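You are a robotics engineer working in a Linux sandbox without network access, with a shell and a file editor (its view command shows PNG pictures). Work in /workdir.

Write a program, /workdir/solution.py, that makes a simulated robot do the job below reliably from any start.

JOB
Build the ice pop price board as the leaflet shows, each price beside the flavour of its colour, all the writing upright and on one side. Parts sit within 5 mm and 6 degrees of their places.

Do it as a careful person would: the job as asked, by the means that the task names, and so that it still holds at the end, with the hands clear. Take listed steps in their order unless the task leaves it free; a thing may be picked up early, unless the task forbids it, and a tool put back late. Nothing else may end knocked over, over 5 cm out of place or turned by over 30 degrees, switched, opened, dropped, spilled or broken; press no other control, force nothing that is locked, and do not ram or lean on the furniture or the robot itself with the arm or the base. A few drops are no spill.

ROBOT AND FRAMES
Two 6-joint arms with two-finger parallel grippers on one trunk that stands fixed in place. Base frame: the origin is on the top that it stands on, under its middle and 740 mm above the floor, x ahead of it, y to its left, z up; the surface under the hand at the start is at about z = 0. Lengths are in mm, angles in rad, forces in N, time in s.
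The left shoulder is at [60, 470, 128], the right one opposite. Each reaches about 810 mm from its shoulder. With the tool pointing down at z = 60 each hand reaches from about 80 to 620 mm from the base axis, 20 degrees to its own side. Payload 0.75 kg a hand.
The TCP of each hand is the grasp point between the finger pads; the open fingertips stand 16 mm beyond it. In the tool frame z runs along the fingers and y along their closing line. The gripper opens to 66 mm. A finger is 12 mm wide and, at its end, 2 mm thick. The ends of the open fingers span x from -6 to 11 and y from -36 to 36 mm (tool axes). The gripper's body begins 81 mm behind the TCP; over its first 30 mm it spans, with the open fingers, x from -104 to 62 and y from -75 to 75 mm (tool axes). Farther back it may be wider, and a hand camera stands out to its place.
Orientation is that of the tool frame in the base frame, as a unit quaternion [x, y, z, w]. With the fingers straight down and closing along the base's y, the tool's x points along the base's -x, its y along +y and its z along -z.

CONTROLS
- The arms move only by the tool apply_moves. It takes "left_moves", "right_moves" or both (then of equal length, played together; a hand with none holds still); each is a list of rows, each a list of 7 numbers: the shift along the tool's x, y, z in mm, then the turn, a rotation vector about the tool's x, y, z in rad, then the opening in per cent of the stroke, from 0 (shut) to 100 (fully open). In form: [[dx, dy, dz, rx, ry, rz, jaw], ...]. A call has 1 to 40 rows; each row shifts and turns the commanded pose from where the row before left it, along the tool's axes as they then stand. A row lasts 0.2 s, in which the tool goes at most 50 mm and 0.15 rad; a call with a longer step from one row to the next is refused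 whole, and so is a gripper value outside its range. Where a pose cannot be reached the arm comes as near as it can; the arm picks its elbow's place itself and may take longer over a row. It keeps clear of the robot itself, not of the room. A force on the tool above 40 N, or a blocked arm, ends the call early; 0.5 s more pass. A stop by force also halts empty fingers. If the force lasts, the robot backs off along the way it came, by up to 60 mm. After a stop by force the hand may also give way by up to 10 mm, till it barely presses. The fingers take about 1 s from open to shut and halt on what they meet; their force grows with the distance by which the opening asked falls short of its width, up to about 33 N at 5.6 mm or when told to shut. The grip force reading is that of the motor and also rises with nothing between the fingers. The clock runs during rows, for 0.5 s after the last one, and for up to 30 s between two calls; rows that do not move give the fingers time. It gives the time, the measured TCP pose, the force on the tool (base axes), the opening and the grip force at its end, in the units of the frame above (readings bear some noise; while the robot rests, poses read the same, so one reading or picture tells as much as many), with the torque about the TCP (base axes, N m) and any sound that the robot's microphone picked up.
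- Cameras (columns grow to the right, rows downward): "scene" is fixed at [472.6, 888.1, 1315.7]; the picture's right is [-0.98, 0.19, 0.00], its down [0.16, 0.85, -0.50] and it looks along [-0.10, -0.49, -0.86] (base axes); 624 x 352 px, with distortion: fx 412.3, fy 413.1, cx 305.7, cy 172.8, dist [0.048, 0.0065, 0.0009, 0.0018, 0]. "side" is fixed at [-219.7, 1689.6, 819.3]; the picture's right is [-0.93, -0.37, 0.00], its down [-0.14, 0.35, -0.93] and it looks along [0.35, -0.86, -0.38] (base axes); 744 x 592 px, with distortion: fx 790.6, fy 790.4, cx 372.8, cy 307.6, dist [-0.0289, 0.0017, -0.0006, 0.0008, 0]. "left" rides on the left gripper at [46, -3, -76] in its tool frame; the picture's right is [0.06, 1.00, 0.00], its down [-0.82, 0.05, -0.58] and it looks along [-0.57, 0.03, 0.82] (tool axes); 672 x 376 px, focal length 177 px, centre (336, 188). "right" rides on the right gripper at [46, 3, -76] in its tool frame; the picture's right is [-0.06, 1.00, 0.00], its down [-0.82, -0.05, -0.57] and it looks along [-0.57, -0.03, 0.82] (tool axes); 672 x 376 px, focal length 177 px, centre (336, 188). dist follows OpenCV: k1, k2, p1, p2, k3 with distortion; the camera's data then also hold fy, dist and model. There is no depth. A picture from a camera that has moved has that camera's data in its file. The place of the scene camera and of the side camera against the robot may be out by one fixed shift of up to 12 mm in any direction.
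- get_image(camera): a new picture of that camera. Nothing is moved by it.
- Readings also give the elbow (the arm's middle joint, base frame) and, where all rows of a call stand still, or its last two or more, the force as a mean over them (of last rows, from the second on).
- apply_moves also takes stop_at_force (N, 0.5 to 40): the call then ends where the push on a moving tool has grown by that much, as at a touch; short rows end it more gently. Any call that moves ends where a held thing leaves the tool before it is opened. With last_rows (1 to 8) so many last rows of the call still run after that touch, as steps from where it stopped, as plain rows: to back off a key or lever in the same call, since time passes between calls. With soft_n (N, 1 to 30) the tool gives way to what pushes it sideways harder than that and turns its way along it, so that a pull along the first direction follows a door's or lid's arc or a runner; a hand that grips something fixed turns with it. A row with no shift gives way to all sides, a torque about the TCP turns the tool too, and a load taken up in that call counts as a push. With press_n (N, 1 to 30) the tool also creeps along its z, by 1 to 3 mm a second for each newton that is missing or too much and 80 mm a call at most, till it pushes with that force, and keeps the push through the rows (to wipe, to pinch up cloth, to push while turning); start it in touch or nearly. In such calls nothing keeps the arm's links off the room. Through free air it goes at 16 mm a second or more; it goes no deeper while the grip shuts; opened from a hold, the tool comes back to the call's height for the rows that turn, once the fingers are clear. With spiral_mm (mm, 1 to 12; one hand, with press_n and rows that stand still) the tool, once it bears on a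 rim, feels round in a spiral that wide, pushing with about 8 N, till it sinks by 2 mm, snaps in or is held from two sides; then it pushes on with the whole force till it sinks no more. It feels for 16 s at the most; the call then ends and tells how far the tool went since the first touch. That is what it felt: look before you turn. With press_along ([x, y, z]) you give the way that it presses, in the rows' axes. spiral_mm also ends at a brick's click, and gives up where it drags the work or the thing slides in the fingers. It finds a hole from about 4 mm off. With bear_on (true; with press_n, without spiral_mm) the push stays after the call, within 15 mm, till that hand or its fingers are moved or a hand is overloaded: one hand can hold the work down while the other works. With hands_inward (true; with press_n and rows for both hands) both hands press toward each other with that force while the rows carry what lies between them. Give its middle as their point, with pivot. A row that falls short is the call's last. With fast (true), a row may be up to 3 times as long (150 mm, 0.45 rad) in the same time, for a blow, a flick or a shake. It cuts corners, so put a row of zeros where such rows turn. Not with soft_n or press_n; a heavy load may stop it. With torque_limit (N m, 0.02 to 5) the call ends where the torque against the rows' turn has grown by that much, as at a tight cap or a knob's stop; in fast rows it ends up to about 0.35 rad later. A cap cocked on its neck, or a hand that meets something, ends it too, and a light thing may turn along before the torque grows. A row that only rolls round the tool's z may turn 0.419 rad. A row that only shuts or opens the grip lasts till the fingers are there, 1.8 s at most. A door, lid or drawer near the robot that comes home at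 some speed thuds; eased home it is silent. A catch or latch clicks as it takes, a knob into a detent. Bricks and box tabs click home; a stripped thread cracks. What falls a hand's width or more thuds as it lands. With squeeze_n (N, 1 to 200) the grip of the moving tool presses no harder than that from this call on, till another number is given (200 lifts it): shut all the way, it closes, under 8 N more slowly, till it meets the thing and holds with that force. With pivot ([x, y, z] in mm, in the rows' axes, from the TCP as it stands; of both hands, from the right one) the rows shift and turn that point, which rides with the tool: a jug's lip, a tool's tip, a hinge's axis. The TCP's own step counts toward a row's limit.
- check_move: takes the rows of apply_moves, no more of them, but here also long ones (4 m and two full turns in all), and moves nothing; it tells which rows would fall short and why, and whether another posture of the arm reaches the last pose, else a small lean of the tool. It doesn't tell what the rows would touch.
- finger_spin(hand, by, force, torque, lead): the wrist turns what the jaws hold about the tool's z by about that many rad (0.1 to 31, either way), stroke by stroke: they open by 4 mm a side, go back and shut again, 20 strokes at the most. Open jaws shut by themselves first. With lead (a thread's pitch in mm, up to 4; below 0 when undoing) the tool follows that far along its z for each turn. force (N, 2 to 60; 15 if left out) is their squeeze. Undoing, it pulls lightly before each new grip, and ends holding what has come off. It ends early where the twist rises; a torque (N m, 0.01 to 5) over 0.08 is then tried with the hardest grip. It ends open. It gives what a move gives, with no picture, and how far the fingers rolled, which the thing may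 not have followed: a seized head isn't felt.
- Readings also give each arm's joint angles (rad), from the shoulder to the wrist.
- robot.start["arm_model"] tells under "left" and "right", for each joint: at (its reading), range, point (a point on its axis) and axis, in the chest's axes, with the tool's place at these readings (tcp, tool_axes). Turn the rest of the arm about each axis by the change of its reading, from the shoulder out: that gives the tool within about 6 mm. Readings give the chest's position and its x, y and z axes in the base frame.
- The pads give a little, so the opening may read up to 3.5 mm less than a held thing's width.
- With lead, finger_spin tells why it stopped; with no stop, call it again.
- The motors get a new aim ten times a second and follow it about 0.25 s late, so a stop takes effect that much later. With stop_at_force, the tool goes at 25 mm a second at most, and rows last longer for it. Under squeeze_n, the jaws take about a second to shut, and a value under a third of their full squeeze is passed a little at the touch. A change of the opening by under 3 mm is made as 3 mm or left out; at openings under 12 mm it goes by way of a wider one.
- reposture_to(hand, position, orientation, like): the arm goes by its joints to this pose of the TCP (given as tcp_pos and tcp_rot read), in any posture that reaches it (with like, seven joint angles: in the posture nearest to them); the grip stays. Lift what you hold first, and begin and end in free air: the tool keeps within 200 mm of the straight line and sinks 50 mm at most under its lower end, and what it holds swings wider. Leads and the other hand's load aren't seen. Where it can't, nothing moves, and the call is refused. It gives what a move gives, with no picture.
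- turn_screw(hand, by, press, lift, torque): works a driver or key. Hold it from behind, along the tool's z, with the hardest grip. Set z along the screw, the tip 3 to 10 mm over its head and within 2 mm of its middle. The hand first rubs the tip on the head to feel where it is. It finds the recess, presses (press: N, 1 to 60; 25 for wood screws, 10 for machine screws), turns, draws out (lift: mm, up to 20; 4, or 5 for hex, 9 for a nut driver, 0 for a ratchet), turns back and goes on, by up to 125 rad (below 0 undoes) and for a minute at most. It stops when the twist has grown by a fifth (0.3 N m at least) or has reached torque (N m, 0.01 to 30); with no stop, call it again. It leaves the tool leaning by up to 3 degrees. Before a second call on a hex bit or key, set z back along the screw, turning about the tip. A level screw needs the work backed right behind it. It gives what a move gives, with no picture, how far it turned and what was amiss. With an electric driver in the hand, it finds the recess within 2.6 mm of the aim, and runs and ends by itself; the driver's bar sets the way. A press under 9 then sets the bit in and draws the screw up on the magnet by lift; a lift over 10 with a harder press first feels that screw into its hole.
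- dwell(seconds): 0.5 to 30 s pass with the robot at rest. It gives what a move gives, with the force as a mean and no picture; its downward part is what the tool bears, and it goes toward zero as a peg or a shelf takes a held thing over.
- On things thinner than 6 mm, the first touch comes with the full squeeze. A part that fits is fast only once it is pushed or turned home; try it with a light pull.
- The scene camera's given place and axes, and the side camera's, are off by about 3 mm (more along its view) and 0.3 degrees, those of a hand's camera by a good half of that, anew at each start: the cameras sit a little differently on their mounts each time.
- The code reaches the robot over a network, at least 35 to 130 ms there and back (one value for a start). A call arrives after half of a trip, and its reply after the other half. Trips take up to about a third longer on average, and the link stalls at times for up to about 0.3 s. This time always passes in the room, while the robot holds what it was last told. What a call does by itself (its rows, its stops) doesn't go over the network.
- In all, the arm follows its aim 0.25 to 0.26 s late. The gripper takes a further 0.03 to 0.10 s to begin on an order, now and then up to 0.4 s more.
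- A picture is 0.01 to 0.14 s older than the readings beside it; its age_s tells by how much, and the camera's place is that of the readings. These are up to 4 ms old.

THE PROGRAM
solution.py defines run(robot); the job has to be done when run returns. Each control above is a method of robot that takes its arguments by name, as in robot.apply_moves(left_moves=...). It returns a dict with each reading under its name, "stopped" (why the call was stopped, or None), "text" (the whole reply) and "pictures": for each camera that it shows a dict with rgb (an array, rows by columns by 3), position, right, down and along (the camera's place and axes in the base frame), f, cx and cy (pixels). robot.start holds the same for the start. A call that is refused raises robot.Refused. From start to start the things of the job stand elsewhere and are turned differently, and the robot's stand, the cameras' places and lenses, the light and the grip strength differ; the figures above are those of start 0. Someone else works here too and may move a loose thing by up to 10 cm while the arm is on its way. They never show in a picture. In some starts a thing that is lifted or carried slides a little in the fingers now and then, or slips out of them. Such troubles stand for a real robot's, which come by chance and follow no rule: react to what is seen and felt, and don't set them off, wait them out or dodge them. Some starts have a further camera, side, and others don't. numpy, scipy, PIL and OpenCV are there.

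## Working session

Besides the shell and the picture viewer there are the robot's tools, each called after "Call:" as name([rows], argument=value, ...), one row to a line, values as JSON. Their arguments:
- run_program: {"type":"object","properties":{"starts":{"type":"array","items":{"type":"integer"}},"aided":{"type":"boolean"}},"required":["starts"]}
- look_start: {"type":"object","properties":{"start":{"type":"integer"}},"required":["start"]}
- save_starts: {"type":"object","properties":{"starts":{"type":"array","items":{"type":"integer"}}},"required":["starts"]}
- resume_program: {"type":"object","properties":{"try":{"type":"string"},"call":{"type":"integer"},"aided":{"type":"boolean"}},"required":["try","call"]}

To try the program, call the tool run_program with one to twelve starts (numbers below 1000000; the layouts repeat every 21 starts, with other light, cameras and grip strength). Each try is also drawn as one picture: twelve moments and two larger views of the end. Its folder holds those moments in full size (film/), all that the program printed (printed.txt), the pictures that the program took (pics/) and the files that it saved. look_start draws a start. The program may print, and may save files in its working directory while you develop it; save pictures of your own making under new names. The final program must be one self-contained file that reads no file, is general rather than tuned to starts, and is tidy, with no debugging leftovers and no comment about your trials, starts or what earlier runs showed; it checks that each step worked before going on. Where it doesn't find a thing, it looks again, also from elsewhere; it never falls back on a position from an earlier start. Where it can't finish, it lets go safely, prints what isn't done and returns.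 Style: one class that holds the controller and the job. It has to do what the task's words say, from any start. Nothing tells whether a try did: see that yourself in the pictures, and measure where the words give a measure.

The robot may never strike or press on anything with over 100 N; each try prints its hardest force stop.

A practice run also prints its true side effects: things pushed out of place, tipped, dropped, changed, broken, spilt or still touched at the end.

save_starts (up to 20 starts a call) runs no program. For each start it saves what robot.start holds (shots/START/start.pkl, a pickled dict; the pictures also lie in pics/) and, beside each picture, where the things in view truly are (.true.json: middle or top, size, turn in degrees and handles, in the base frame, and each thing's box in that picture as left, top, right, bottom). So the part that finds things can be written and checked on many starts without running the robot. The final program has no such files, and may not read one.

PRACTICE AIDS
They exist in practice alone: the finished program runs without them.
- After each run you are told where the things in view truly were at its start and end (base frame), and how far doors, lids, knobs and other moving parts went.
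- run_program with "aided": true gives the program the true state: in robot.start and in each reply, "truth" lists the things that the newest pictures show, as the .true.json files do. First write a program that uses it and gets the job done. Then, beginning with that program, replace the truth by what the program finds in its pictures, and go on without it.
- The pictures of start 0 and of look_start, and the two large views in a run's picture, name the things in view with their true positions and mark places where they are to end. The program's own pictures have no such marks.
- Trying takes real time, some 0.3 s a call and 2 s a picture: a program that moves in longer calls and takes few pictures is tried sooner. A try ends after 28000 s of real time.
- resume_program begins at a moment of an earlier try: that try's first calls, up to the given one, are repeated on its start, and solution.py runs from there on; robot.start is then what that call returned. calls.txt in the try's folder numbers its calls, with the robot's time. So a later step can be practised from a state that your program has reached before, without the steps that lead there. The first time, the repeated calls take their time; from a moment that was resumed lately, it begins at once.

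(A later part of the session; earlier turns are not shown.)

```bash
cd /workdir && cat src/7_handling.py
```

```text
    # ------------------------------------------------------------ planning grasps

    def strain(self, hand, tools, costs, heights, obstacles=None, openings=0, ways=None):
        """Adds to the costs how hard it is to come to each tool pose from these heights above it, or along these ways;
        infinite where it can't be done. What is like an attempt that has failed costs more."""
        costs = costs + np.zeros(len(tools))
        some = np.nonzero(np.isfinite(costs))[0]
        if not len(some):
            return costs
        for failed in [tool for other, tool in self.failures if other == hand]:
            costs += 8 * np.exp(-norm(twist(inv(failed) @ tools) / (80, 80, 80, 0.5, 0.5, 0.5), axis=1) ** 2)
        ways = upward(tools) if ways is None else ways
        q = self.joints(hand, frame(np.multiply.outer(heights, ways[some])) @ tools[some])
        least = spare(q).min(0)
        costs[some] += np.where(least > 0.04, np.maximum(0.35 - least, 0) * 8, np.inf)
        openings = (openings + np.zeros(len(tools)))[some]
        for opening in set(openings) if obstacles is not None else ():
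            near = np.isfinite(costs[some]) & (openings == opening)
            if near.any():
                own, room = self.room(hand, q[:, near].reshape(-1, 6), obstacles, gap=opening).reshape(2, len(heights), -1).min(1)
                tight = np.maximum(8 - room, 0) * 0.4 + np.maximum(30 - own, 0) * 0.2
                costs[some[near]] += np.where(np.minimum(own, room) > 2.5, tight, np.inf)
        return costs

    def holds(self, hand, thing, without=()):
        """The grasps in which this hand has the thing or can take it."""
        if thing.holder:
            held = np.array([self.arms[thing.holder].grasp], GRASP).view(np.recarray)
            held.tool = inv(thing.pose)
            return priced(held, [0 if hand == thing.holder else np.inf])
        options = grasps(thing.kind)
        tools = thing.pose @ options.taking
        sound = (abs(tools[:, 2, 1]) < 0.8) & ((options.lean == 0) | (thing.pose[2, 3] < 60))
        return priced(options, self.strain(hand, tools, np.where(sound, options.cost, np.inf), (0, 15, 35, APPROACH),
                                           self.obstacles(without), options.opening))

    def place_strain(self, hand, thing, options):
        """The costs of the grasps with that of putting the thing in its place: one row for each way round that it fits."""
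        (release, entry), rows = self.levels(thing), []
        room = self.obstacles([thing]), options.width + 9
        for turn in (np.eye(4), HALF_TURN)[:1 + (thing.kind == "post")]:
            tools = self.goal(thing) @ turn @ options.tool
            costs = np.where(from_above(options), options.cost, np.inf)
            costs = self.strain(hand, tools, costs, (release, (release + entry) / 2, entry, entry + 25), *room)
            for depth in (20, 40) if release else ():
                costs += np.isinf(self.strain(hand, tools, costs, [max(0, release - depth)], *room))
            rows.append(costs)
        return np.array(rows)

    def plan_direct(self, thing, holds):
        """A plan is a cost, the hand and grasp to take the thing with, and what is then done with it on the way to its
        place: here nothing."""
        plans = [NO_PLAN]
        for hand, options in holds.items():
            options = priced(options, self.place_strain(hand, thing, options).min(0))
            plans += [(grasp.cost, hand, grasp, None) for grasp in options[:1]]
        return cheapest(plans)

    def free_spots(self, thing, rest):
        """Poses in which the thing rests in this way on a free part of the table, with room to look at writing that
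        hasn't been read."""
        shape = BULK[thing.kind]
        if not self.is_oriented(thing):
            shape = np.concatenate([shape, [solid(10, (-70, 0), (0, ROW_HEIGHT))]])
        poses = from_twist(self.random.uniform((40, -450, 0, 0, 0, -np.pi), (560, 450, 0, 0, 0, np.pi), (4000, 6))) @ rest
        return poses[separation(moved(poses, shape), self.obstacles([thing])[1:]) > 22][:500]

    def plan_relay(self, thing, holds, finals):
        """The plan in which the thing is stood on the table, to be taken anew in one of the final grasps."""
        def best(entries, poses, obstacles=None):
            costs = np.array([self.strain(hand, poses @ grasp.tool, grasp.cost, (0, 30, APPROACH), obstacles, grasp.width + 16)
                              for hand, grasp in entries])
            return costs.min(0), costs.argmin(0)

        first = [(hand, grasp) for hand, options in holds.items() for grasp in options[from_above(options)][:20]]
        second = [(hand, grasp) for hand, options in finals.items() for grasp in options[:20]]
        if not first or not second or thing.kind == "post":
            return NO_PLAN
        obstacles, poses = self.obstacles([thing]), self.free_spots(thing, np.eye(4))
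        if not len(poses):
            return NO_PLAN
        poses = poses[np.argsort(best(first, poses)[0] + best(second, poses)[0])[:40]]
        (setting, chosen), (taking, _) = (best(leg, poses, obstacles) for leg in (first, second))
        index = (setting + taking).argmin()
        return setting[index] + taking[index] + 5, *first[chosen[index]], partial(self.set_down, thing, poses[index])

    def plan_handover(self, thing, holds, finals):
        """The plan in which the other hand takes the thing over in the air, if it can in one of the final grasps."""
        def swept(tools, gap):
            """The solids of a hand at each of these poses and on its way back from it."""
            return moved(tools, np.concatenate([hand_shape(gap) - back * Z for back in (0, 30)]))

        plans, obstacles = [NO_PLAN], np.concatenate([self.obstacles([thing]), self.unknown()])
        for giver, taker in OTHER.items():
            first = holds[giver][holds[giver].opening > holds[giver].width + 10][:100] if not thing.holder else holds[giver]
            others = takeovers(thing.kind)
            second = np.concatenate([finals[taker][:60], priced(others, others.cost + 12)[:40]]).view(np.recarray)
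            takers = swept(second.tool, second.opening.max())
            second.cost += np.where(separation(takers, BULK[thing.kind]) > 4, 0, np.inf)
            room = np.array([separation(takers, swept(grasp.tool, grasp.width + 10), 16.0) for grasp in first]).reshape(-1, len(second))
            pairs = first.cost[:, None] + second.cost + np.where(room > 5, (16 - room) * 0.5, np.inf)
            tools = frame(self.random.uniform((120, -250, 130), (450, 250, 350), (8000, 3)), self.random.uniform(-3, 3, (8000, 1)) * Z)
            tools = tools @ DOWN @ frame(turn=self.random.normal(size=(8000, 3)) * (0.7, 0.7, 0))
            tools = tools[spare(self.joints(giver, tools)) > 0.2]
            for index in np.argsort(pairs, None)[:min(40, np.isfinite(pairs).sum())]:
                held, grasp = first[index // len(second)], second[index % len(second)]
                poses, costs = tools @ inv(held.tool), pairs.flat[index] + tools[:, 2, 3] / 200
                ends = {giver: tools, taker: poses @ grasp.tool}
                for room in (None, obstacles):
                    for hand, end in ends.items():
                        costs = self.strain(hand, end, costs, (0, HANDOVER_WAY), room, STROKE, -end[:, :3, 2])
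                    costs[np.argsort(costs)[60:]] = np.inf
                for best in np.argsort(costs)[:np.isfinite(costs).sum()]:
                    arms = [self.body(hand, self.joints(hand, end[best])) for hand, end in ends.items()]
                    clearances = [separation(arms[0][None, :4], arms[1]), separation(arms[1][None, :4], arms[0]),
                                  separation(moved(poses[best], BULK[thing.kind])[None], obstacles)]
                    if min(clearances) > 30:
                        plans.append((costs[best] + 10, giver, held, partial(self.hand_over, thing, grasp, poses[best])))
                        break
        return cheapest(plans)

    def plan(self, thing):
        """The best plan for the thing. One whose writing is in doubt is first stood on the table to be looked at."""
        holds, oriented = {hand: self.holds(hand, thing) for hand in HANDS}, self.is_oriented(thing)
        plan = self.plan_direct(thing, holds) if oriented else NO_PLAN
        if plan[0] > 8:
            options = takeovers(thing.kind)
            finals = {hand: priced(options, self.place_strain(hand, thing, options).min(0)) for hand in HANDS}
            plan = cheapest([plan, self.plan_relay(thing, holds, finals)])
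            if plan[0] > (20 if oriented else 99):
                plan = cheapest([plan, self.plan_handover(thing, holds, finals)])
        return plan

    # ------------------------------------------------------------ taking and setting down

    def check_loads(self, stopped):
        for hand, arm in self.arms.items():
            if arm.load and (arm.gap < arm.grasp.width - 4.5 or ("left the tool" in stopped and hand in stopped)):
                thing, arm.load = arm.load, None
                self.forget(thing)
                raise RuntimeError(f"the {thing.name} has slipped out of the {hand} hand")

    def tool_for(self, thing, pose):
        """The pose of the tool that puts the held thing at this pose."""
        return pose @ inv(thing.pose)

    def rise(self, hand, height, way=Z):
        """Moves the tool straight up, or along the given way, as far as the arm reaches."""
        tools = frame(np.outer(np.linspace(0, height, 11), way)) @ self.tool(hand)
        reached = np.cumprod(spare(self.joints(hand, tools)) > -0.06).sum()
        self.glide(hand, tools[max(0, reached - 1)], free=False)

    def close_on(self, hand, thing, grasp):
        """Shuts the fingers on the thing and makes it this hand's load."""
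        arm, miss = self.arms[hand], twist(inv(self.pose(thing) @ grasp.taking) @ self.tool(hand))
        self.set_opening(hand, 0)
        if not grasp.width - 4 < arm.gap < grasp.width + 3:
            thing.misses += 1
            self.set_opening(hand, max(grasp.opening, min(arm.gap + 8, STROKE)))
            raise RuntimeError(f"the fingers didn't close on the {thing.name} as they should")
        if thing.holder:
            self.arms[thing.holder].load = None
        thing.holder, thing.base, arm.load, arm.grasp = hand, None, thing, grasp

        # The fingers centre the thing and line it up with their pads.
        hold = grasp.tool @ from_twist(miss * (1, 0, 1, 0, 1, 0))
        self.believe(thing, inv(hold), doubt_of((1.5, 0.3, 1.5), (0.008, 0.03, 0.008), hold))

    def pick(self, hand, thing, grasp):
        def tool(height):
            return frame(height * way) @ thing.pose @ grasp.taking

        way = upward(thing.pose @ grasp.taking)
        self.attempt = hand, tool(0)
        self.set_opening(hand, grasp.opening)
        self.travel(hand, tool(APPROACH), keep_off=self.body(hand, self.joints(hand, tool(0))))
        self.loosen(thing, doubt_of((1, 1, 0), (0, 0, 0.01), table_axes(thing.pose)))
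        if thing.name not in self.observe(hand).confirmed:
            thing.misses += 1
            raise RuntimeError(f"the {thing.name} doesn't show where it was")
        if not self.failures and any(norm(other.pose[:3, 3] - tool(0)[:3, 3]) < 200 for other in self.strays()):
            raise RuntimeError(f"something near the {thing.name} doesn't show where it was")
        self.glide(hand, tool(34))
        if self.settle(hand, tool(34), 1.8, 3) > 6:
            raise RuntimeError(f"the {hand} hand doesn't get to the {thing.name}")
        self.glide(hand, tool(0), free=False)
        if self.miss(hand, tool(0)) > 12 or self.settle(hand, tool(0), 2.5, 1, free=False) > 7:
            thing.misses += 1
            raise RuntimeError(f"something keeps the {hand} hand off the {thing.name}")
        self.close_on(hand, thing, grasp)
        self.rise(hand, LIFT, way)

    def check_grip(self, thing, observer=None):
        """Measures how the thing lies in the fingers, in which it may have slid."""
        hands = [hand for hand in (observer, thing.holder) if hand]
        for doubt in (1, 3, 8):
            self.loosen(thing, doubt_of(np.array([1.5, 0.05, 1.5]) * doubt, np.array([0.002, 0.03, 0.002]) * doubt, inv(thing.pose)))
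            thing.misses = 0
            if any([thing.name in self.observe(hand).confirmed for hand in hands]) and not thing.misses:
                return
        if thing.misses >= len(hands):
            raise RuntimeError(f"the {thing.name} doesn't show in the hand as it should")

    def let_go(self, thing, pose, doubt):
        """Opens the hand and lifts it off the thing, which is then expected at this pose."""
        hand, arm = thing.holder, self.arms[thing.holder]
        thing.holder = arm.load = None
        self.believe(thing, pose, doubt)
        self.set_opening(hand, arm.grasp.width + 14)
        self.rise(hand, max(60, (FOOT_TOP + PIN_TOP + 45 - self.tool(hand)[2, 3]) * (thing.base is not None)))

    def set_down(self, thing, pose):
        hand, tool = thing.holder, self.tool_for(thing, pose)
        self.attempt = hand, tool
        self.travel(hand, raised(tool, APPROACH), keep_off=self.body(hand, self.joints(hand, tool)))
        self.check_grip(thing)
        tool = self.tool_for(thing, pose)
        self.glide(hand, raised(tool, 8))
        self.settle(hand, raised(tool, 8), 2, 2)
        self.glide(hand, raised(tool, -1), free=False)
        self.let_go(thing, pose, STANDING_DOUBT)
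        self.locate(thing)

    def hand_over(self, thing, grasp, pose):
        """Holds the thing at this pose, where the other hand takes it in the given grasp."""
        def tool(back):
            return self.pose(thing) @ grasp.tool @ frame(-back * Z)

        giver, taker = thing.holder, OTHER[thing.holder]
        self.attempt = taker, pose @ grasp.tool
        self.set_opening(taker, grasp.opening)
        self.travel(giver, self.tool_for(thing, pose), keep_off=self.body(giver, self.joints(giver, self.tool_for(thing, pose))))
        if not self.go(taker, self.joints(taker, tool(HANDOVER_WAY))):
            raise RuntimeError(f"no free way for the {taker} arm")
        self.check_grip(thing, taker)
        self.glide(taker, tool(35))
        self.check_grip(thing, taker)
        if self.settle(taker, tool(30), 1.5, 4) > 5:
            raise RuntimeError(f"the {taker} hand doesn't get to the {thing.name}")
        self.glide(taker, tool(0), free=False)
        self.settle(taker, tool(0), 2, 2, free=False)
        self.close_on(taker, thing, grasp)
        self.set_opening(giver, self.arms[giver].grasp.width + 10)
        self.rise(giver, HANDOVER_WAY, -self.tool(giver)[:3, 2])
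        self.check_grip(thing, giver)

    def put_aside(self, thing):
        """Sets the held thing down on a free part of the table, in any way in which it rests."""
        poses = np.concatenate([self.free_spots(thing, rest) for rest in RESTS[thing.kind]])
        costs = self.strain(thing.holder, self.tool_for(thing, poses), 0, (0, 30, APPROACH), self.obstacles(), STROKE)
        if not np.isfinite(costs).any():
            raise RuntimeError(f"there is no room to set the {thing.name} down")
        self.set_down(thing, poses[costs.argmin()])

    def fetch(self, thing):
        """Gets the thing into a hand, held so that it can be put in its place."""
        for _ in range(7):
            if thing.kind in WRITING_FIELD and not thing.holder:
                self.orient(thing)
            cost, hand, grasp, detour = self.plan(thing)
            if np.isinf(cost):
                break
            if not thing.holder:
                self.pick(hand, thing, grasp)
            if not detour:
                return
            detour()
        raise RuntimeError(f"no grasp takes the {thing.name} to its place")
```

Call:
run_program(starts=[31,32,36,38,40,35])

```text
start 31: the program ran to its end; ended at 940 s after 517 calls; force stops 0; side effects: none; picture: runs/017_start31/film.png
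truly, at the start (base frame, mm): price board foot middle [201.0, 6.0, 20.0], turned -106.0 degrees; grooved post middle [406.0, 132.0, 110.0], turned -95.0 degrees; grooved post middle [400.0, 62.0, 110.0], turned -95.0 degrees; grooved post middle [393.0, -7.0, 110.0], turned -95.0 degrees; coconut slat middle [300.0, 389.0, 16.0], turned 93.0 degrees; white price tile middle [-25.0, -164.0, 16.0], turned 118.0 degrees; strawberry slat middle [491.0, 284.0, 16.0], turned 110.0 degrees; pink price tile middle [299.0, -429.0, 16.0], turned -24.0 degrees; mango slat middle [161.0, 313.0, 16.0], turned -176.0 degrees; yellow price tile middle [341.0, -315.0, 16.0], turned 179.0 degrees; chocolate slat middle [377.0, 277.0, 16.0], turned -88.0 degrees; brown price tile middle [149.0, -285.0, 16.0], turned 12.0 degrees; lime slat middle [185.0, 245.0, 16.0], turned -162.0 degrees; green price tile middle [386.0, -139.0, 16.0], turned 179.0 degrees; headboard middle [600.0, -140.0, 39.0], turned 158.0 degrees; post block middle [400.0, 62.0, 19.0], turned -95.0 degrees
truly, at the end (base frame, mm): price board foot middle [201.0, 6.0, 20.0], turned -106.0 degrees; grooved post middle [238.0, 132.0, 113.0], turned 74.0 degrees; grooved post middle [189.0, -38.0, 113.0], turned -106.0 degrees; grooved post middle [164.0, -120.0, 113.0], turned -107.0 degrees; coconut slat middle [214.0, 47.0, 184.0], turned -106.0 degrees; white price tile middle [177.0, -78.0, 184.0], turned -107.0 degrees; strawberry slat middle [214.0, 46.0, 152.0], turned -106.0 degrees; pink price tile middle [177.0, -80.0, 152.0], turned -107.0 degrees; mango slat middle [214.0, 48.0, 120.0], turned -106.0 degrees; yellow price tile middle [176.0, -79.0, 120.0], turned -107.0 degrees; chocolate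 slat middle [213.0, 46.0, 88.0], turned -106.0 degrees; brown price tile middle [176.0, -78.0, 88.0], turned -106.0 degrees; lime slat middle [214.0, 48.0, 56.0], turned -107.0 degrees; green price tile middle [177.0, -79.0, 56.0], turned -106.0 degrees; headboard middle [201.0, 6.0, 241.0], turned -106.0 degrees
the fingers didn't close on the yellow slat as they should
The price board is built.

start 32: the program ran to its end; ended at 1033 s after 552 calls; force stops 0; side effects: none; picture: runs/017_start32/film.png
truly, at the start (base frame, mm): price board foot middle [167.0, -151.0, 20.0], turned 8.0 degrees; grooved post middle [428.0, 40.0, 110.0], turned -90.0 degrees; grooved post middle [428.0, -30.0, 110.0], turned -90.0 degrees; grooved post middle [428.0, -100.0, 110.0], turned -90.0 degrees; coconut slat middle [390.0, 342.0, 16.0], turned -107.0 degrees; white price tile middle [252.0, -298.0, 16.0], turned -57.0 degrees; strawberry slat middle [434.0, 212.0, 16.0], turned 172.0 degrees; pink price tile middle [308.0, -410.0, 16.0], turned -46.0 degrees; mango slat middle [93.0, 119.0, 16.0], turned -8.0 degrees; yellow price tile middle [426.0, -261.0, 16.0], turned 161.0 degrees; chocolate slat middle [422.0, 131.0, 16.0], turned -180.0 degrees; brown price tile middle [-10.0, -324.0, 16.0], turned 81.0 degrees; lime slat middle [263.0, 118.0, 16.0], turned -95.0 degrees; green price tile middle [438.0, -191.0, 16.0], turned -164.0 degrees; headboard middle [531.0, -94.0, 39.0], turned 92.0 degrees; post block middle [428.0, -30.0, 19.0], turned -90.0 degrees
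truly, at the end (base frame, mm): price board foot middle [167.0, -151.0, 20.0], turned 8.0 degrees; grooved post middle [297.0, -133.0, 113.0], turned -172.0 degrees; grooved post middle [212.0, -145.0, 113.0], turned -172.0 degrees; grooved post middle [37.0, -168.0, 113.0], turned -172.0 degrees; coconut slat middle [124.0, -156.0, 184.0], turned 8.0 degrees; white price tile middle [255.0, -138.0, 184.0], turned 7.0 degrees; strawberry slat middle [124.0, -156.0, 152.0], turned 8.0 degrees; pink price tile middle [255.0, -139.0, 152.0], turned 8.0 degrees; mango slat middle [125.0, -156.0, 120.0], turned 8.0 degrees; yellow price tile middle [255.0, -138.0, 120.0], turned 8.0 degrees; chocolate slat middle [124.0, -157.0, 88.0], turned 8.0 degrees; brown price tile middle [254.0, -139.0, 88.0], turned 7.0 degrees; lime slat middle [124.0, -157.0, 56.0], turned 8.0 degrees; green price tile middle [255.0, -139.0, 56.0], turned 8.0 degrees; headboard middle [167.0, -150.0, 241.0], turned 8.0 degrees
The price board is built.

start 36: the program ran to its end; ended at 1183 s after 610 calls; force stops 0; side effects: none; picture: runs/017_start36/film.png
truly, at the start (base frame, mm): price board foot middle [333.0, -141.0, 20.0], turned 101.0 degrees; grooved post middle [513.0, 32.0, 110.0], turned -93.0 degrees; grooved post middle [510.0, -38.0, 110.0], turned -93.0 degrees; grooved post middle [507.0, -108.0, 110.0], turned -93.0 degrees; coconut slat middle [360.0, 240.0, 16.0], turned -90.0 degrees; white price tile middle [101.0, -279.0, 16.0], turned -27.0 degrees; strawberry slat middle [488.0, 236.0, 16.0], turned 129.0 degrees; pink price tile middle [174.0, 11.0, 16.0], turned -112.0 degrees; mango slat middle [308.0, 153.0, 16.0], turned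 -83.0 degrees; yellow price tile middle [100.0, -157.0, 16.0], turned 93.0 degrees; chocolate slat middle [433.0, 117.0, 16.0], turned 1.0 degrees; brown price tile middle [481.0, -206.0, 16.0], turned -5.0 degrees; lime slat middle [210.0, 345.0, 16.0], turned 175.0 degrees; green price tile middle [410.0, -535.0, 16.0], turned -47.0 degrees; headboard middle [497.0, -421.0, 39.0], turned 169.0 degrees; post block middle [510.0, -38.0, 19.0], turned -93.0 degrees
truly, at the end (base frame, mm): price board foot middle [333.0, -141.0, 20.0], turned 101.0 degrees; grooved post middle [309.0, -12.0, 113.0], turned -79.0 degrees; grooved post middle [325.0, -97.0, 113.0], turned -79.0 degrees; grooved post middle [357.0, -270.0, 113.0], turned -79.0 degrees; coconut slat middle [342.0, -185.0, 184.0], turned 100.0 degrees; white price tile middle [317.0, -55.0, 184.0], turned 101.0 degrees; strawberry slat middle [342.0, -185.0, 152.0], turned 101.0 degrees; pink price tile middle [317.0, -53.0, 152.0], turned 101.0 degrees; mango slat middle [341.0, -184.0, 120.0], turned 101.0 degrees; yellow price tile middle [318.0, -54.0, 120.0], turned 101.0 degrees; chocolate slat middle [342.0, -184.0, 88.0], turned 100.0 degrees; brown price tile middle [317.0, -55.0, 88.0], turned 101.0 degrees; lime slat middle [341.0, -183.0, 56.0], turned 101.0 degrees; green price tile middle [317.0, -54.0, 56.0], turned 101.0 degrees; headboard middle [333.0, -141.0, 241.0], turned 101.0 degrees
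something near the yellow slat doesn't show where it was
The price board is built.

start 38: the program ran to its end; ended at 245 s after 102 calls; force stops 0; side effects: none; picture: runs/017_start38/film.png
truly, at the start (base frame, mm): price board foot middle [277.0, -117.0, 20.0], turned -84.0 degrees; grooved post middle [422.0, -58.0, 110.0], turned -91.0 degrees; grooved post middle [421.0, -128.0, 110.0], turned -91.0 degrees; grooved post middle [420.0, -198.0, 110.0], turned -91.0 degrees; coconut slat middle [249.0, 217.0, 16.0], turned 91.0 degrees; white price tile middle [100.0, -322.0, 16.0], turned -176.0 degrees; strawberry slat middle [451.0, 84.0, 16.0], turned 107.0 degrees; pink price tile middle [79.0, -93.0, 16.0], turned 48.0 degrees; mango slat middle [2.0, 162.0, 16.0], turned 178.0 degrees; yellow price tile middle [518.0, -242.0, 16.0], turned -176.0 degrees; chocolate slat middle [313.0, 167.0, 16.0], turned -93.0 degrees; brown price tile middle [179.0, -364.0, 16.0], turned -170.0 degrees; lime slat middle [130.0, 57.0, 16.0], turned 86.0 degrees; green price tile middle [490.0, -436.0, 16.0], turned 66.0 degrees; headboard middle [349.0, -493.0, 39.0], turned -75.0 degrees; post block middle [421.0, -128.0, 19.0], turned -91.0 degrees
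truly, at the end (base frame, mm): price board foot middle [277.0, -117.0, 20.0], turned -84.0 degrees; grooved post middle [422.0, -58.0, 110.0], turned -91.0 degrees; grooved post middle [421.0, -128.0, 110.0], turned -91.0 degrees; grooved post middle [420.0, -198.0, 110.0], turned -91.0 degrees; coconut slat middle [249.0, 217.0, 16.0], turned 91.0 degrees; white price tile middle [100.0, -322.0, 16.0], turned -176.0 degrees; strawberry slat middle [451.0, 84.0, 16.0], turned 107.0 degrees; pink price tile middle [79.0, -93.0, 16.0], turned 48.0 degrees; mango slat middle [2.0, 162.0, 16.0], turned 178.0 degrees; yellow price tile middle [518.0, -242.0, 16.0], turned -176.0 degrees; chocolate slat middle [313.0, 167.0, 16.0], turned -93.0 degrees; brown price tile middle [179.0, -364.0, 16.0], turned -170.0 degrees; lime slat middle [130.0, 57.0, 16.0], turned 86.0 degrees; green price tile middle [490.0, -436.0, 16.0], turned 66.0 degrees; headboard middle [349.0, -493.0, 39.0], turned -75.0 degrees; post block middle [421.0, -128.0, 19.0], turned -91.0 degrees
the pink tile is nowhere to be seen
Not in place: post 1, post 2, post 3, green slat, green tile, brown slat, brown tile, yellow slat, yellow tile, pink slat, pink tile, white slat, white tile, headboard

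start 40: the program ran to its end; ended at 1093 s after 647 calls; force stops 0; side effects: none; picture: runs/017_start40/film.png
truly, at the start (base frame, mm): price board foot middle [268.0, -63.0, 20.0], turned 56.0 degrees; grooved post middle [475.0, 77.0, 110.0], turned -90.0 degrees; grooved post middle [475.0, 7.0, 110.0], turned -90.0 degrees; grooved post middle [474.0, -63.0, 110.0], turned -90.0 degrees; coconut slat middle [338.0, 249.0, 16.0], turned -97.0 degrees; white price tile middle [219.0, -291.0, 16.0], turned -81.0 degrees; strawberry slat middle [496.0, 348.0, 16.0], turned -95.0 degrees; pink price tile middle [39.0, -308.0, 16.0], turned -161.0 degrees; mango slat middle [155.0, 252.0, 16.0], turned 131.0 degrees; yellow price tile middle [288.0, -334.0, 16.0], turned 103.0 degrees; chocolate slat middle [413.0, 282.0, 16.0], turned 98.0 degrees; brown price tile middle [450.0, -299.0, 16.0], turned -120.0 degrees; lime slat middle [252.0, 257.0, 16.0], turned -95.0 degrees; green price tile middle [442.0, -420.0, 16.0], turned -148.0 degrees; headboard middle [557.0, -68.0, 39.0], turned 85.0 degrees; post block middle [475.0, 7.0, 19.0], turned -90.0 degrees
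truly, at the end (base frame, mm): price board foot middle [268.0, -63.0, 20.0], turned 56.0 degrees; grooved post middle [293.0, -26.0, 113.0], turned -124.0 degrees; grooved post middle [341.0, 46.0, 113.0], turned -124.0 degrees; grooved post middle [195.0, -172.0, 113.0], turned -124.0 degrees; coconut slat middle [244.0, -99.0, 184.0], turned 56.0 degrees; white price tile middle [317.0, 10.0, 184.0], turned 56.0 degrees; strawberry slat middle [243.0, -99.0, 152.0], turned 56.0 degrees; pink price tile middle [317.0, 10.0, 152.0], turned 56.0 degrees; mango slat middle [243.0, -99.0, 120.0], turned 56.0 degrees; yellow price tile middle [318.0, 10.0, 120.0], turned 56.0 degrees; chocolate slat middle [244.0, -100.0, 88.0], turned 56.0 degrees; brown price tile middle [318.0, 10.0, 88.0], turned 56.0 degrees; lime slat middle [244.0, -99.0, 56.0], turned 57.0 degrees; green price tile middle [317.0, 10.0, 56.0], turned 56.0 degrees; headboard middle [268.0, -63.0, 241.0], turned 56.0 degrees
the white slat has slipped out of the left hand
The price board is built.

start 35: the program ran to its end; ended at 244 s after 100 calls; force stops 0; side effects: none; picture: runs/017_start35/film.png
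truly, at the start (base frame, mm): price board foot middle [301.0, -64.0, 20.0], turned 100.0 degrees; grooved post middle [490.0, -13.0, 110.0], turned -101.0 degrees; grooved post middle [477.0, -82.0, 110.0], turned -101.0 degrees; grooved post middle [465.0, -151.0, 110.0], turned -101.0 degrees; coconut slat middle [141.0, 269.0, 16.0], turned -61.0 degrees; white price tile middle [130.0, -193.0, 16.0], turned -117.0 degrees; strawberry slat middle [432.0, 172.0, 16.0], turned 90.0 degrees; pink price tile middle [179.0, -374.0, 16.0], turned -61.0 degrees; mango slat middle [238.0, 237.0, 16.0], turned -90.0 degrees; yellow price tile middle [270.0, -516.0, 16.0], turned 174.0 degrees; chocolate slat middle [433.0, 382.0, 16.0], turned -41.0 degrees; brown price tile middle [281.0, -325.0, 16.0], turned 44.0 degrees; lime slat middle [95.0, 44.0, 16.0], turned 105.0 degrees; green price tile middle [290.0, -423.0, 16.0], turned -1.0 degrees; headboard middle [552.0, -319.0, 39.0], turned -15.0 degrees; post block middle [477.0, -82.0, 19.0], turned -101.0 degrees
truly, at the end (base frame, mm): price board foot middle [301.0, -64.0, 20.0], turned 100.0 degrees; grooved post middle [490.0, -13.0, 110.0], turned -101.0 degrees; grooved post middle [477.0, -82.0, 110.0], turned -101.0 degrees; grooved post middle [465.0, -151.0, 110.0], turned -101.0 degrees; coconut slat middle [141.0, 269.0, 16.0], turned -61.0 degrees; white price tile middle [130.0, -193.0, 16.0], turned -117.0 degrees; strawberry slat middle [432.0, 172.0, 16.0], turned 90.0 degrees; pink price tile middle [179.0, -374.0, 16.0], turned -61.0 degrees; mango slat middle [238.0, 237.0, 16.0], turned -90.0 degrees; yellow price tile middle [270.0, -516.0, 16.0], turned 174.0 degrees; chocolate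 slat middle [433.0, 382.0, 16.0], turned -41.0 degrees; brown price tile middle [281.0, -325.0, 16.0], turned 44.0 degrees; lime slat middle [95.0, 44.0, 16.0], turned 105.0 degrees; green price tile middle [290.0, -423.0, 16.0], turned -1.0 degrees; headboard middle [552.0, -319.0, 39.0], turned -15.0 degrees
the pink tile is nowhere to be seen
Not in place: post 1, post 2, post 3, green slat, green tile, brown slat, brown tile, yellow slat, yellow tile, pink slat, pink tile, white slat, white tile, headboard
```

```bash
cd /workdir && cat src/6_looking.py; cat src/dev.py
```

```text
    # ------------------------------------------------------------ looking

    def observe(self, hand):
        """Takes a picture and fits to it what it should show nearby, the surest things first."""
        view = self.picture(hand)
        view.confirmed = {}
        eye = self.camera(view)[:3, 3]
        near = [thing for thing in self.things if thing.pose is not None and thing is not self.leaflet
                and norm(self.pose(thing)[:3, 3] - eye) < (600 if thing is self.foot else 420)]
        for thing in sorted(near, key=lambda thing: self.covariance[thing.slots[:3], thing.slots[:3]].sum()):
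            fit = self.match(view, thing)
            if fit and fit.good:
                self.accept(fit)
                view.confirmed[thing.name], thing.misses = fit, 0
                self.read_faces(view, thing)
            elif fit and fit.size > 15 and fit.support < 0.4:
                thing.misses += 1
        return view

    def read_faces(self, view, thing):
        """Keeps the sharpest picture so far of each face that may bear writing."""
        for side in (-1, 1) if thing.kind in WRITING_FIELD and not thing.holder and not thing.base else ():
            relative = inv(self.camera(view)) @ self.pose(thing)
            face, sharpness = face_picture(view, relative, thing.kind, side, self.scenery(view, thing))
            if sharpness > thing.faces.get(side, (0.3, None))[0]:
                thing.faces[side] = sharpness, face

    def vantages(self, hand, points, subjects, facing, distance, keep_off):
        """Free poses of the tool from which its camera sees these points, best first, each with its merit. The
        subjects hide nothing; facing is the side to look from (one or more directions) or None."""
        arm, count, middle = self.arms[hand], 2500, points.mean(0)
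        heading, lean, roll, right, down, reach = self.random.uniform(
            (-np.pi, -1.2, -0.5, -0.6, -0.6, 0.9), (np.pi, 0.7, 0.5, 0.6, 0.1, 2), (count, 6)).T[..., None]
        cameras = frame(middle, heading * Z) @ DOWN @ frame(turn=lean * Y) @ frame(turn=roll * X) @ arm.mount
        cameras[:, :3, 3] = middle
        cameras = cameras @ frame(-unit(right * X + down * Y + Z) * reach * distance)
        q = self.joints(hand, cameras @ inv(arm.mount))
        keep = (spare(q) > 0.08) & (cameras[:, 2, 3] > 110)
        if not keep.any():
            return []
        cameras, q, reach = cameras[keep], q[keep], reach[keep, 0]
        eyes, seen = cameras[:, :3, 3], moved(inv(cameras), points)
        visible = (abs(seen[..., :2]) < seen[..., 2:] * (1.6, 0.95)).all(2)
        visible &= cast(moved(inv(arm.mount), hand_shape(arm.gap + 2)), seen.reshape(-1, 3))[0].reshape(visible.shape) > 1
        screens = np.concatenate([self.solids(subjects), ROBOT_STAND, self.body(OTHER[hand], self.arms[OTHER[hand]].q)])
        for index, point in enumerate(points):
            visible[:, index] &= cast(screens - point, eyes - point)[0] > 1
        frontal = 1 if facing is None else (unit(eyes - middle) @ np.atleast_2d(facing).T).max(1).clip(0, 0.8) / 0.8
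        merits = visible.mean(1) ** 2 * frontal / reach / (1 + effort(q - arm.q) / 5000)
        best = np.argsort(-merits)[:150]
        obstacles = np.concatenate([self.obstacles(), self.unknown(), self.other_arm(hand), keep_off])
        best = best[(self.room(hand, q[best], obstacles).min(0) > 24) & (merits[best] > 0.08)]
        return [(merits[index], hand, q[index]) for index in best[:4]]

    def face_toward(self, points, subjects=(), facing=None, distance=150, keep_off=ROOM):
        """Takes an empty hand to where its camera sees these points well. Gives that hand, or None."""
        hands = self.free_hands()
        options = [option for hand in hands for option in self.vantages(hand, points, subjects, facing, distance, keep_off)]
        return next((hand for _, hand, q in sorted(options, key=lambda option: -option[0]) if self.go(hand, q)), None)

    def look_at(self, points, subjects=(), facing=None, distance=150):
        """A view of these points, or None if no camera gets there even with the arms out of each other's way."""
        hand = self.face_toward(points, subjects, facing, distance)
        if hand is None:
            self.park_all()
            hand = self.face_toward(points, subjects, facing, distance)
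        return hand and self.observe(hand)

    def examine(self, thing, facing=None, tries=2):
        """Whether a close look, or a second one, shows the thing where it is believed to be."""
        for _ in range(tries):
            points = moved(self.pose(thing), marks(thing.kind))
            view = self.look_at(points, [thing], facing, max(150, 0.7 * norm(np.ptp(points, axis=0))))
            if view and thing.name in view.confirmed:
                return True
        return False

    # ------------------------------------------------------------ finding things

    def survey_table(self):
        """Looks over the whole table with both hands, and seeks all that has not been found."""
        self.park_all()
        self.survey = []
        for hand in self.free_hands():
            self.set_opening(hand, STROKE)
            for spot in SURVEY:
                if self.go(hand, self.joints(hand, frame(self.random.normal(size=3) * (4, 4, 0)) @ stand_pose(hand, *spot))):
                    self.survey.append(self.picture(hand))
            self.park(hand)
        self.take_stock(self.survey)
        if all(thing.pose is not None for thing in (self.foot, self.block, self.leaflet)):
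            self.clutter = CLUTTER

    def blind_spots(self, views):
        """Places on the table, those first that these views show worst."""
        (near, right), (far, left) = TABLE_AREA
        spots = np.mgrid[near + 40:far - 40:60, right + 60:left:60, 20:21].reshape(3, -1).T
        spots = spots[depth_outside(self.obstacles(), spots) > 15]
        cover = norm(spots - 300 * X, axis=1) / 600
        for view in views:
            points = moved(inv(self.camera(view)), spots)
            shown = in_picture(view, points, 25) & (cast(self.scenery(view), points)[0] > 1)
            cover += shown * (300 / norm(points, axis=1)) ** 2
        return spots[np.argsort(cover)]

    def seats(self, thing):
        """Poses in the foot and the block into which the thing may have fallen."""
        seats = [self.foot.pose @ self.seat_of(thing)] if thing.kind in GRIPS else []
        if thing.kind == "post" and self.block.pose is not None:
            seats += [self.block.pose @ frame((x, 0, BLOCK_TOP)) for x in BLOCK_SOCKETS]
        return [seat for seat in seats if norm((seat - thing.last_pose)[:2, 3]) < 25]

    def recognise(self, views, thing, area=TABLE_AREA):
        """Whether the thing is found in these views, and then also in a close look."""
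        fallen = thing.last_pose is not None and thing.kind in GRIPS
        if views and self.detect(views, thing, area, fallen, self.seats(thing) if fallen else ()):
            if thing.kind == "post":
                ends = moved(thing.pose, solid(12, 12, (-TENON, PIN_TOP)))
                across = unit(np.cross(thing.pose[:3, 2] + 0.2 * X, Z))
                close = [self.look_at(ends, [thing], unit(Z + side * across)) for side in (-1, 1)]
                self.turn_post(list(filter(None, close)) + views[:4], thing)
            if self.examine(thing):
                return True
        for member in [thing] + self.riders(thing):
            member.pose = None
        return False

    def seek(self, thing):
        """Finds a thing that isn't where it was thought to be: round its last place, then all over the table."""
        self.forget(thing)
        if thing.oriented and -1 in thing.faces:
            thing.writing = max(thing.faces[-1], thing.writing or (0, None), key=lambda face: face[0])
        thing.base, thing.faces, thing.oriented, views = None, {}, False, []
        for hand in self.free_hands():
            self.set_opening(hand, STROKE)
        if thing.last_pose is not None:
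            middle = moved(thing.last_pose, marks(thing.kind)).mean(0) * (1, 1, 0) + 20 * Z
            for size, sides in ((80, (X, Y, -X, -Y)), (150, (X + Y, Y - X, -X - Y, X - Y))):
                views += filter(None, [self.look_at(middle + solid(size, size, (0, 0))[:4], (), unit(side + 1.5 * Z), 160 + size)
                                       for side in sides])
                if self.recognise(views, thing, (middle[:2] - size - 140, middle[:2] + size + 140)):
                    return
            self.survey_table()
            if self.recognise(views + self.survey, thing):
                return
        views += self.survey
        tried = np.full((1, 3), np.inf)
        for _ in range(5):
            for _ in range(2):
                spots = self.blind_spots(views)
                spot = spots[(norm(spots[:, None] - tried, axis=2).min(1) > 100).argmax()]
                tried = np.vstack([tried, spot])
                views += filter(None, [self.look_at(spot + solid(40, 40, (0, 0))[:4], distance=240)])
            if self.recognise(views, thing):
                self.survey = views
                return
        raise RuntimeError(f"the {thing.name} is nowhere to be seen")

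    def locate(self, thing):
        """Makes sure of where the thing is."""
        if thing.pose is not None:
            self.loosen(thing, doubt_of((1.5, 1.5, 0), (0, 0, 0.015), table_axes(thing.pose)))
            if self.examine(thing):
                return
        if thing.base is not None:
            self.locate(thing.base)
            if thing.pose is not None and self.examine(thing):
                return
        self.seek(thing)

    def turn_frame(self, thing, turn):
        """Renames the thing's axes by a half turn that leaves its shape as it is."""
        carry = adjoint(inv(turn))
        thing.pose = thing.pose @ turn
        self.covariance[thing.slots] = carry @ self.covariance[thing.slots]
        self.covariance[:, thing.slots] = self.covariance[:, thing.slots] @ carry.T
        step = int(turn[2, 2])
        thing.faces = {side * int(turn[1, 1]): (sharpness, face[::step, ::step]) for side, (sharpness, face) in thing.faces.items()}

    def inks(self, thing):
        """For each side (-1 or 1 along y) how much it shows of writing; a middling value if it hasn't been seen."""
        return {side: ink(thing.faces[side][1]) if side in thing.faces else 0.04 for side in (-1, 1)}

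    def is_oriented(self, thing):
        return thing.oriented or thing.kind not in WRITING_FIELD

    def orient(self, thing):
        """Looks at the faces until it is clear which one bears the writing, and makes that the front. A thing that may
        have tumbled is oriented only once its writing has been compared with how it looked at first."""
        def sharp():
            return [side for side, (sharpness, _) in thing.faces.items() if sharpness > 0.45]

        pose = self.pose(thing)
        length, _, low, high = WRITING_FIELD[thing.kind]
        field = moved(pose, solid(length, 0, (low, high)))
        for _ in range(4):
            inks = self.inks(thing)
            if len(sharp()) == 2 or any(inks[side] > 0.1 for side in sharp()):
                break
            sides = [side for side in (-1, 1) if side not in sharp() and side * pose[2, 1] > -0.6]
            sides = [side for side in sides if inks[side] > 0.045] or sides
            if sides and not self.look_at(field, [thing], np.outer(sides, pose[:3, 1])) and -sides[0] not in sharp() + sides:
                self.look_at(field, [thing], -sides[0] * pose[:3, 1])
        inks = self.inks(thing)
        if inks[1] > inks[-1]:
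            self.turn_frame(thing, HALF_TURN)
        if thing.writing is None or thing.kind == "headboard":
            thing.oriented = max(inks.values()) > 1.6 * min(inks.values())
        elif -1 in sharp() and max(inks.values()) > 0.045:
            sharpness, face = thing.faces[-1]
            upright, inverted = (likeness(face[::step, ::step], thing.writing[1]) for step in (1, -1))
            thing.oriented = sharpness > 0.8 or (abs(upright - inverted) > 0.12 and max(upright, inverted) > 0.5)
            if inverted > upright + 0.05 * pose[2, 2]:
                self.turn_frame(thing, UPSIDE_DOWN)
        elif abs(pose[2, 2]) < 0.5 and thing.pose[:3, 0] @ thing.last_pose[:3, 0] < 0:
            self.turn_frame(thing, UPSIDE_DOWN)


# ======== development logging
import pickle, time, os, traceback
LOG = open('log.txt', 'w', buffering=1)
def f1(v, n=1): return ' '.join('%.*f' % (n, x) for x in np.ravel(v))
def tw(P): e = twist(P); return f1(e[:3]) + ' | ' + f1(np.degrees(e[3:]))
class Wrap:
    def __init__(s, r): s.r = r; s.start = r.start; s.Refused = r.Refused; s.n = 0; s.t = 0; s.last = r.start; s.truth = None
    def __getattr__(s, k):
        def call(**a):
            s.n += 1; o = getattr(s.r, k)(**a); s.t = o.get('time', s.t)
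            if 'left_tcp_pos' in o: s.last = o
            if o.get('stopped') or o.get('heard'): LOG.write('   !! call %d %s %s\n' % (s.n, o.get('stopped'), o.get('heard')))
            for key in o:
                if 'reach' in key or 'short' in key: LOG.write('   !! call %d %s %s\n' % (s.n, key[:24], o[key]))
            if 'truth' in o: s.truth = o['truth']
            if k == 'get_image': s.rgb = o['pictures'][a['camera']]['rgb']
            return o
        return call
class Dev(PriceBoard):
    depth = 0; npic = 0; fits = None
    def log(s, *a): LOG.write('%5.0f c%d %s%s\n' % (s.robot.t, s.robot.n, ' ' * s.depth, ' '.join(map(str, a))))
    def picture(s, hand):
        v = super().picture(hand); s.npic += 1; v.n = s.npic; v.rgb = s.robot.rgb; return v
    def match(s, view, thing, doubt=0):
        f = super().match(view, thing, doubt)
        if f is not None and s.fits is not None: s.fits.append((thing, f))
        return f
    def state(s):
        ix = lambda t: None if t is None else [x.name for x in s.things].index(t.name)
        return dict(cov=s.covariance.astype(np.float32), arms={h: {**vars(a), 'load': ix(a.load), 'errors': a.errors.copy()} for h, a in s.arms.items()},
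                    things=[{**vars(t), 'base': ix(t.base), 'faces': dict(t.faces)} for t in s.things], posts=[ix(p) for p in s.posts])
    def observe(s, hand):
        s.fits = []; before = s.state(); v = super().observe(hand); fits, s.fits = s.fits, None
        im = cv2.resize(v.rgb, None, fx=2, fy=2, interpolation=cv2.INTER_CUBIC)
        for t, f in fits:
            for u, m, o in zip(f.edges.pixels, f.matched, f.edges.outline):
                cv2.circle(im, tuple(np.rint(((u + .5) * 2 - .5) * 16).astype(int)), 12, ((0, 255, 255) if f.good else (255, 160, 0)) if m else (255, 0, 0) if o else (128, 0, 255), -1, cv2.LINE_AA, 4)
        cv2.imwrite('o%03d.jpg' % v.n, im[..., ::-1], [1, 88])
        if KEEP: pickle.dump(dict(state=before, hand=hand, q=v.q, gap=v.gap, png=cv2.imencode('.png', v.rgb)[1], focal=v.focal, centre=v.centre), open('s%03d.pkl' % v.n, 'wb'))
        short = lambda t: ''.join(w[0] for w in t.name.split()) if ' ' in t.name else t.name[:4]
        s.log('pic', v.n, hand, 'ok', sum(f.good for t, f in fits), 'bad', *['%s:%.2f/%.0f/%.0f' % (short(t), f.support, f.size, f.change @ np.linalg.solve(f.prior, f.change)) for t, f in fits if not f.good],
              *['HELD %.2f/%.0f d %s' % (f.support, f.size, tw(from_twist(f.change))) for t, f in fits if t.holder])
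        return v
    def follow(s, hand, path, slack=0.002, free=True):
        a = s.arms[hand]; rec = dict(hand=hand, q0=a.q.copy(), aim0=a.aim.copy(), path=np.array(path), lag=a.lag.copy(), free=free, load=a.load and a.load.kind, slack=slack)
        ok = super().follow(hand, path, slack, free); MOVES.append({**rec, 'q': a.q.copy(), 'aim': a.aim.copy()})
        if len(path) < 12 or not free:
            T = true_links(hand, path[-1], s.arms[hand].errors)[2]; N = s.tool(hand); e = s.foot.pose[:3, :3].T @ (N[:3, 3] - T[:3, 3]) if s.foot.pose is not None else [0]
            s.log('  mv', hand[0], len(path), 'z %.0f miss' % N[2, 3], f1(e), '| %.1f' % np.degrees(norm(twist(inv(T) @ N)[3:])), 'F', f1(s.robot.last[hand + '_contact_force'], 0))
        return ok
    def check_grip(s, thing, observer=None):
        super().check_grip(thing, observer); a = s.arms[thing.holder]
        s.log('grip', tw(inv(a.grasp.tool) @ inv(thing.pose)), 'gap %.1f' % a.gap, 'to goal', tw(inv(s.goal(thing, s.height(thing))) @ s.pose(thing)), 'h %.1f' % s.height(thing))
    def height(s, thing): return s.pose(thing)[2, 3] - s.goal(thing)[2, 3]
    def lag_behind(s, thing, pose):
        r = super().lag_behind(thing, pose); s.log('DIP', thing.name, '%.1f' % r); return r
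    def is_seated(s, thing):
        thing.pose is None or s.log('SEAT', thing.name, tw(inv(s.foot.pose @ s.seat_of(thing)) @ thing.pose)); return super().is_seated(thing)
    def orient(s, thing):
        super().orient(thing); s.log('faces', thing.name, {k: (round(float(v[0]), 2), round(float(ink(v[1])), 3)) for k, v in thing.faces.items()}, thing.oriented, thing.writing and -1 in thing.faces and 'like %.2f %.2f ref %.2f' % (likeness(thing.faces[-1][1], thing.writing[1]), likeness(thing.faces[-1][1][::-1, ::-1], thing.writing[1]), thing.writing[0]))
    def recognise(s, views, thing, area=TABLE_AREA):
        if KEEP: pickle.dump(dict(state=s.state(), thing=thing.name, area=area, views=[dict(hand=v.hand, q=v.q, gap=v.gap, png=cv2.imencode('.png', v.rgb)[1], focal=v.focal, centre=v.centre) for v in views], truth=s.robot.truth), open('r%03d.pkl' % s.npic, 'wb'))
        ok = super().recognise(views, thing, area)
        if ok:
            c = moved(thing.pose, (BULK[thing.kind].min((0, 1)) + BULK[thing.kind].max((0, 1))) / 2); s.log('FOUND', thing.name, f1(c), 'x', f1(thing.pose[:3, 0], 2), 'z', f1(thing.pose[:3, 2], 2))
            if s.robot.truth: s.log('TRUE', min((t for t in s.robot.truth if 'centre' in t), key=lambda t: norm(t['centre'] - c)))
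        return ok
    def plan(s, thing):
        t0 = time.process_time(); p = super().plan(thing); s.log('plan %.1f' % p[0], p[1], p[3] and p[3].func.__name__, 'cpu %.0f' % (time.process_time() - t0)); return p
    def turn_frame(s, thing, turn):
        s.log('turn', thing.name, f1(np.diag(turn)[:3], 0)); super().turn_frame(thing, turn)
def traced(name):
    inner = getattr(Dev, name)
    def f(s, *a, **k):
        s.log(name.upper(), *[getattr(x, 'name', x if isinstance(x, str) else tw(x.tool) + ' lean %.0f open %.0f' % (x.lean, x.opening) if isinstance(x, np.record) else '') for x in a]); s.depth += 1
        try: return inner(s, *a, **k)
        except RuntimeError as e: s.log('TROUBLE', e); raise
        finally: s.depth -= 1
    setattr(Dev, name, f)
for n in 'install pick insert set_down seek survey_table let_go withdraw hand_over put_aside inspect recognise locate'.split(): traced(n)
KEEP = True; MOVES = []
def run(robot):
    b = Dev(Wrap(robot)); t0 = time.process_time()
    try: b.build()
    except Exception: print(traceback.format_exc()[-700:])
    pickle.dump(MOVES, open('moves.pkl', 'wb')); b.log('END cpu %.0f' % (time.process_time() - t0), 'pics', b.npic)
```

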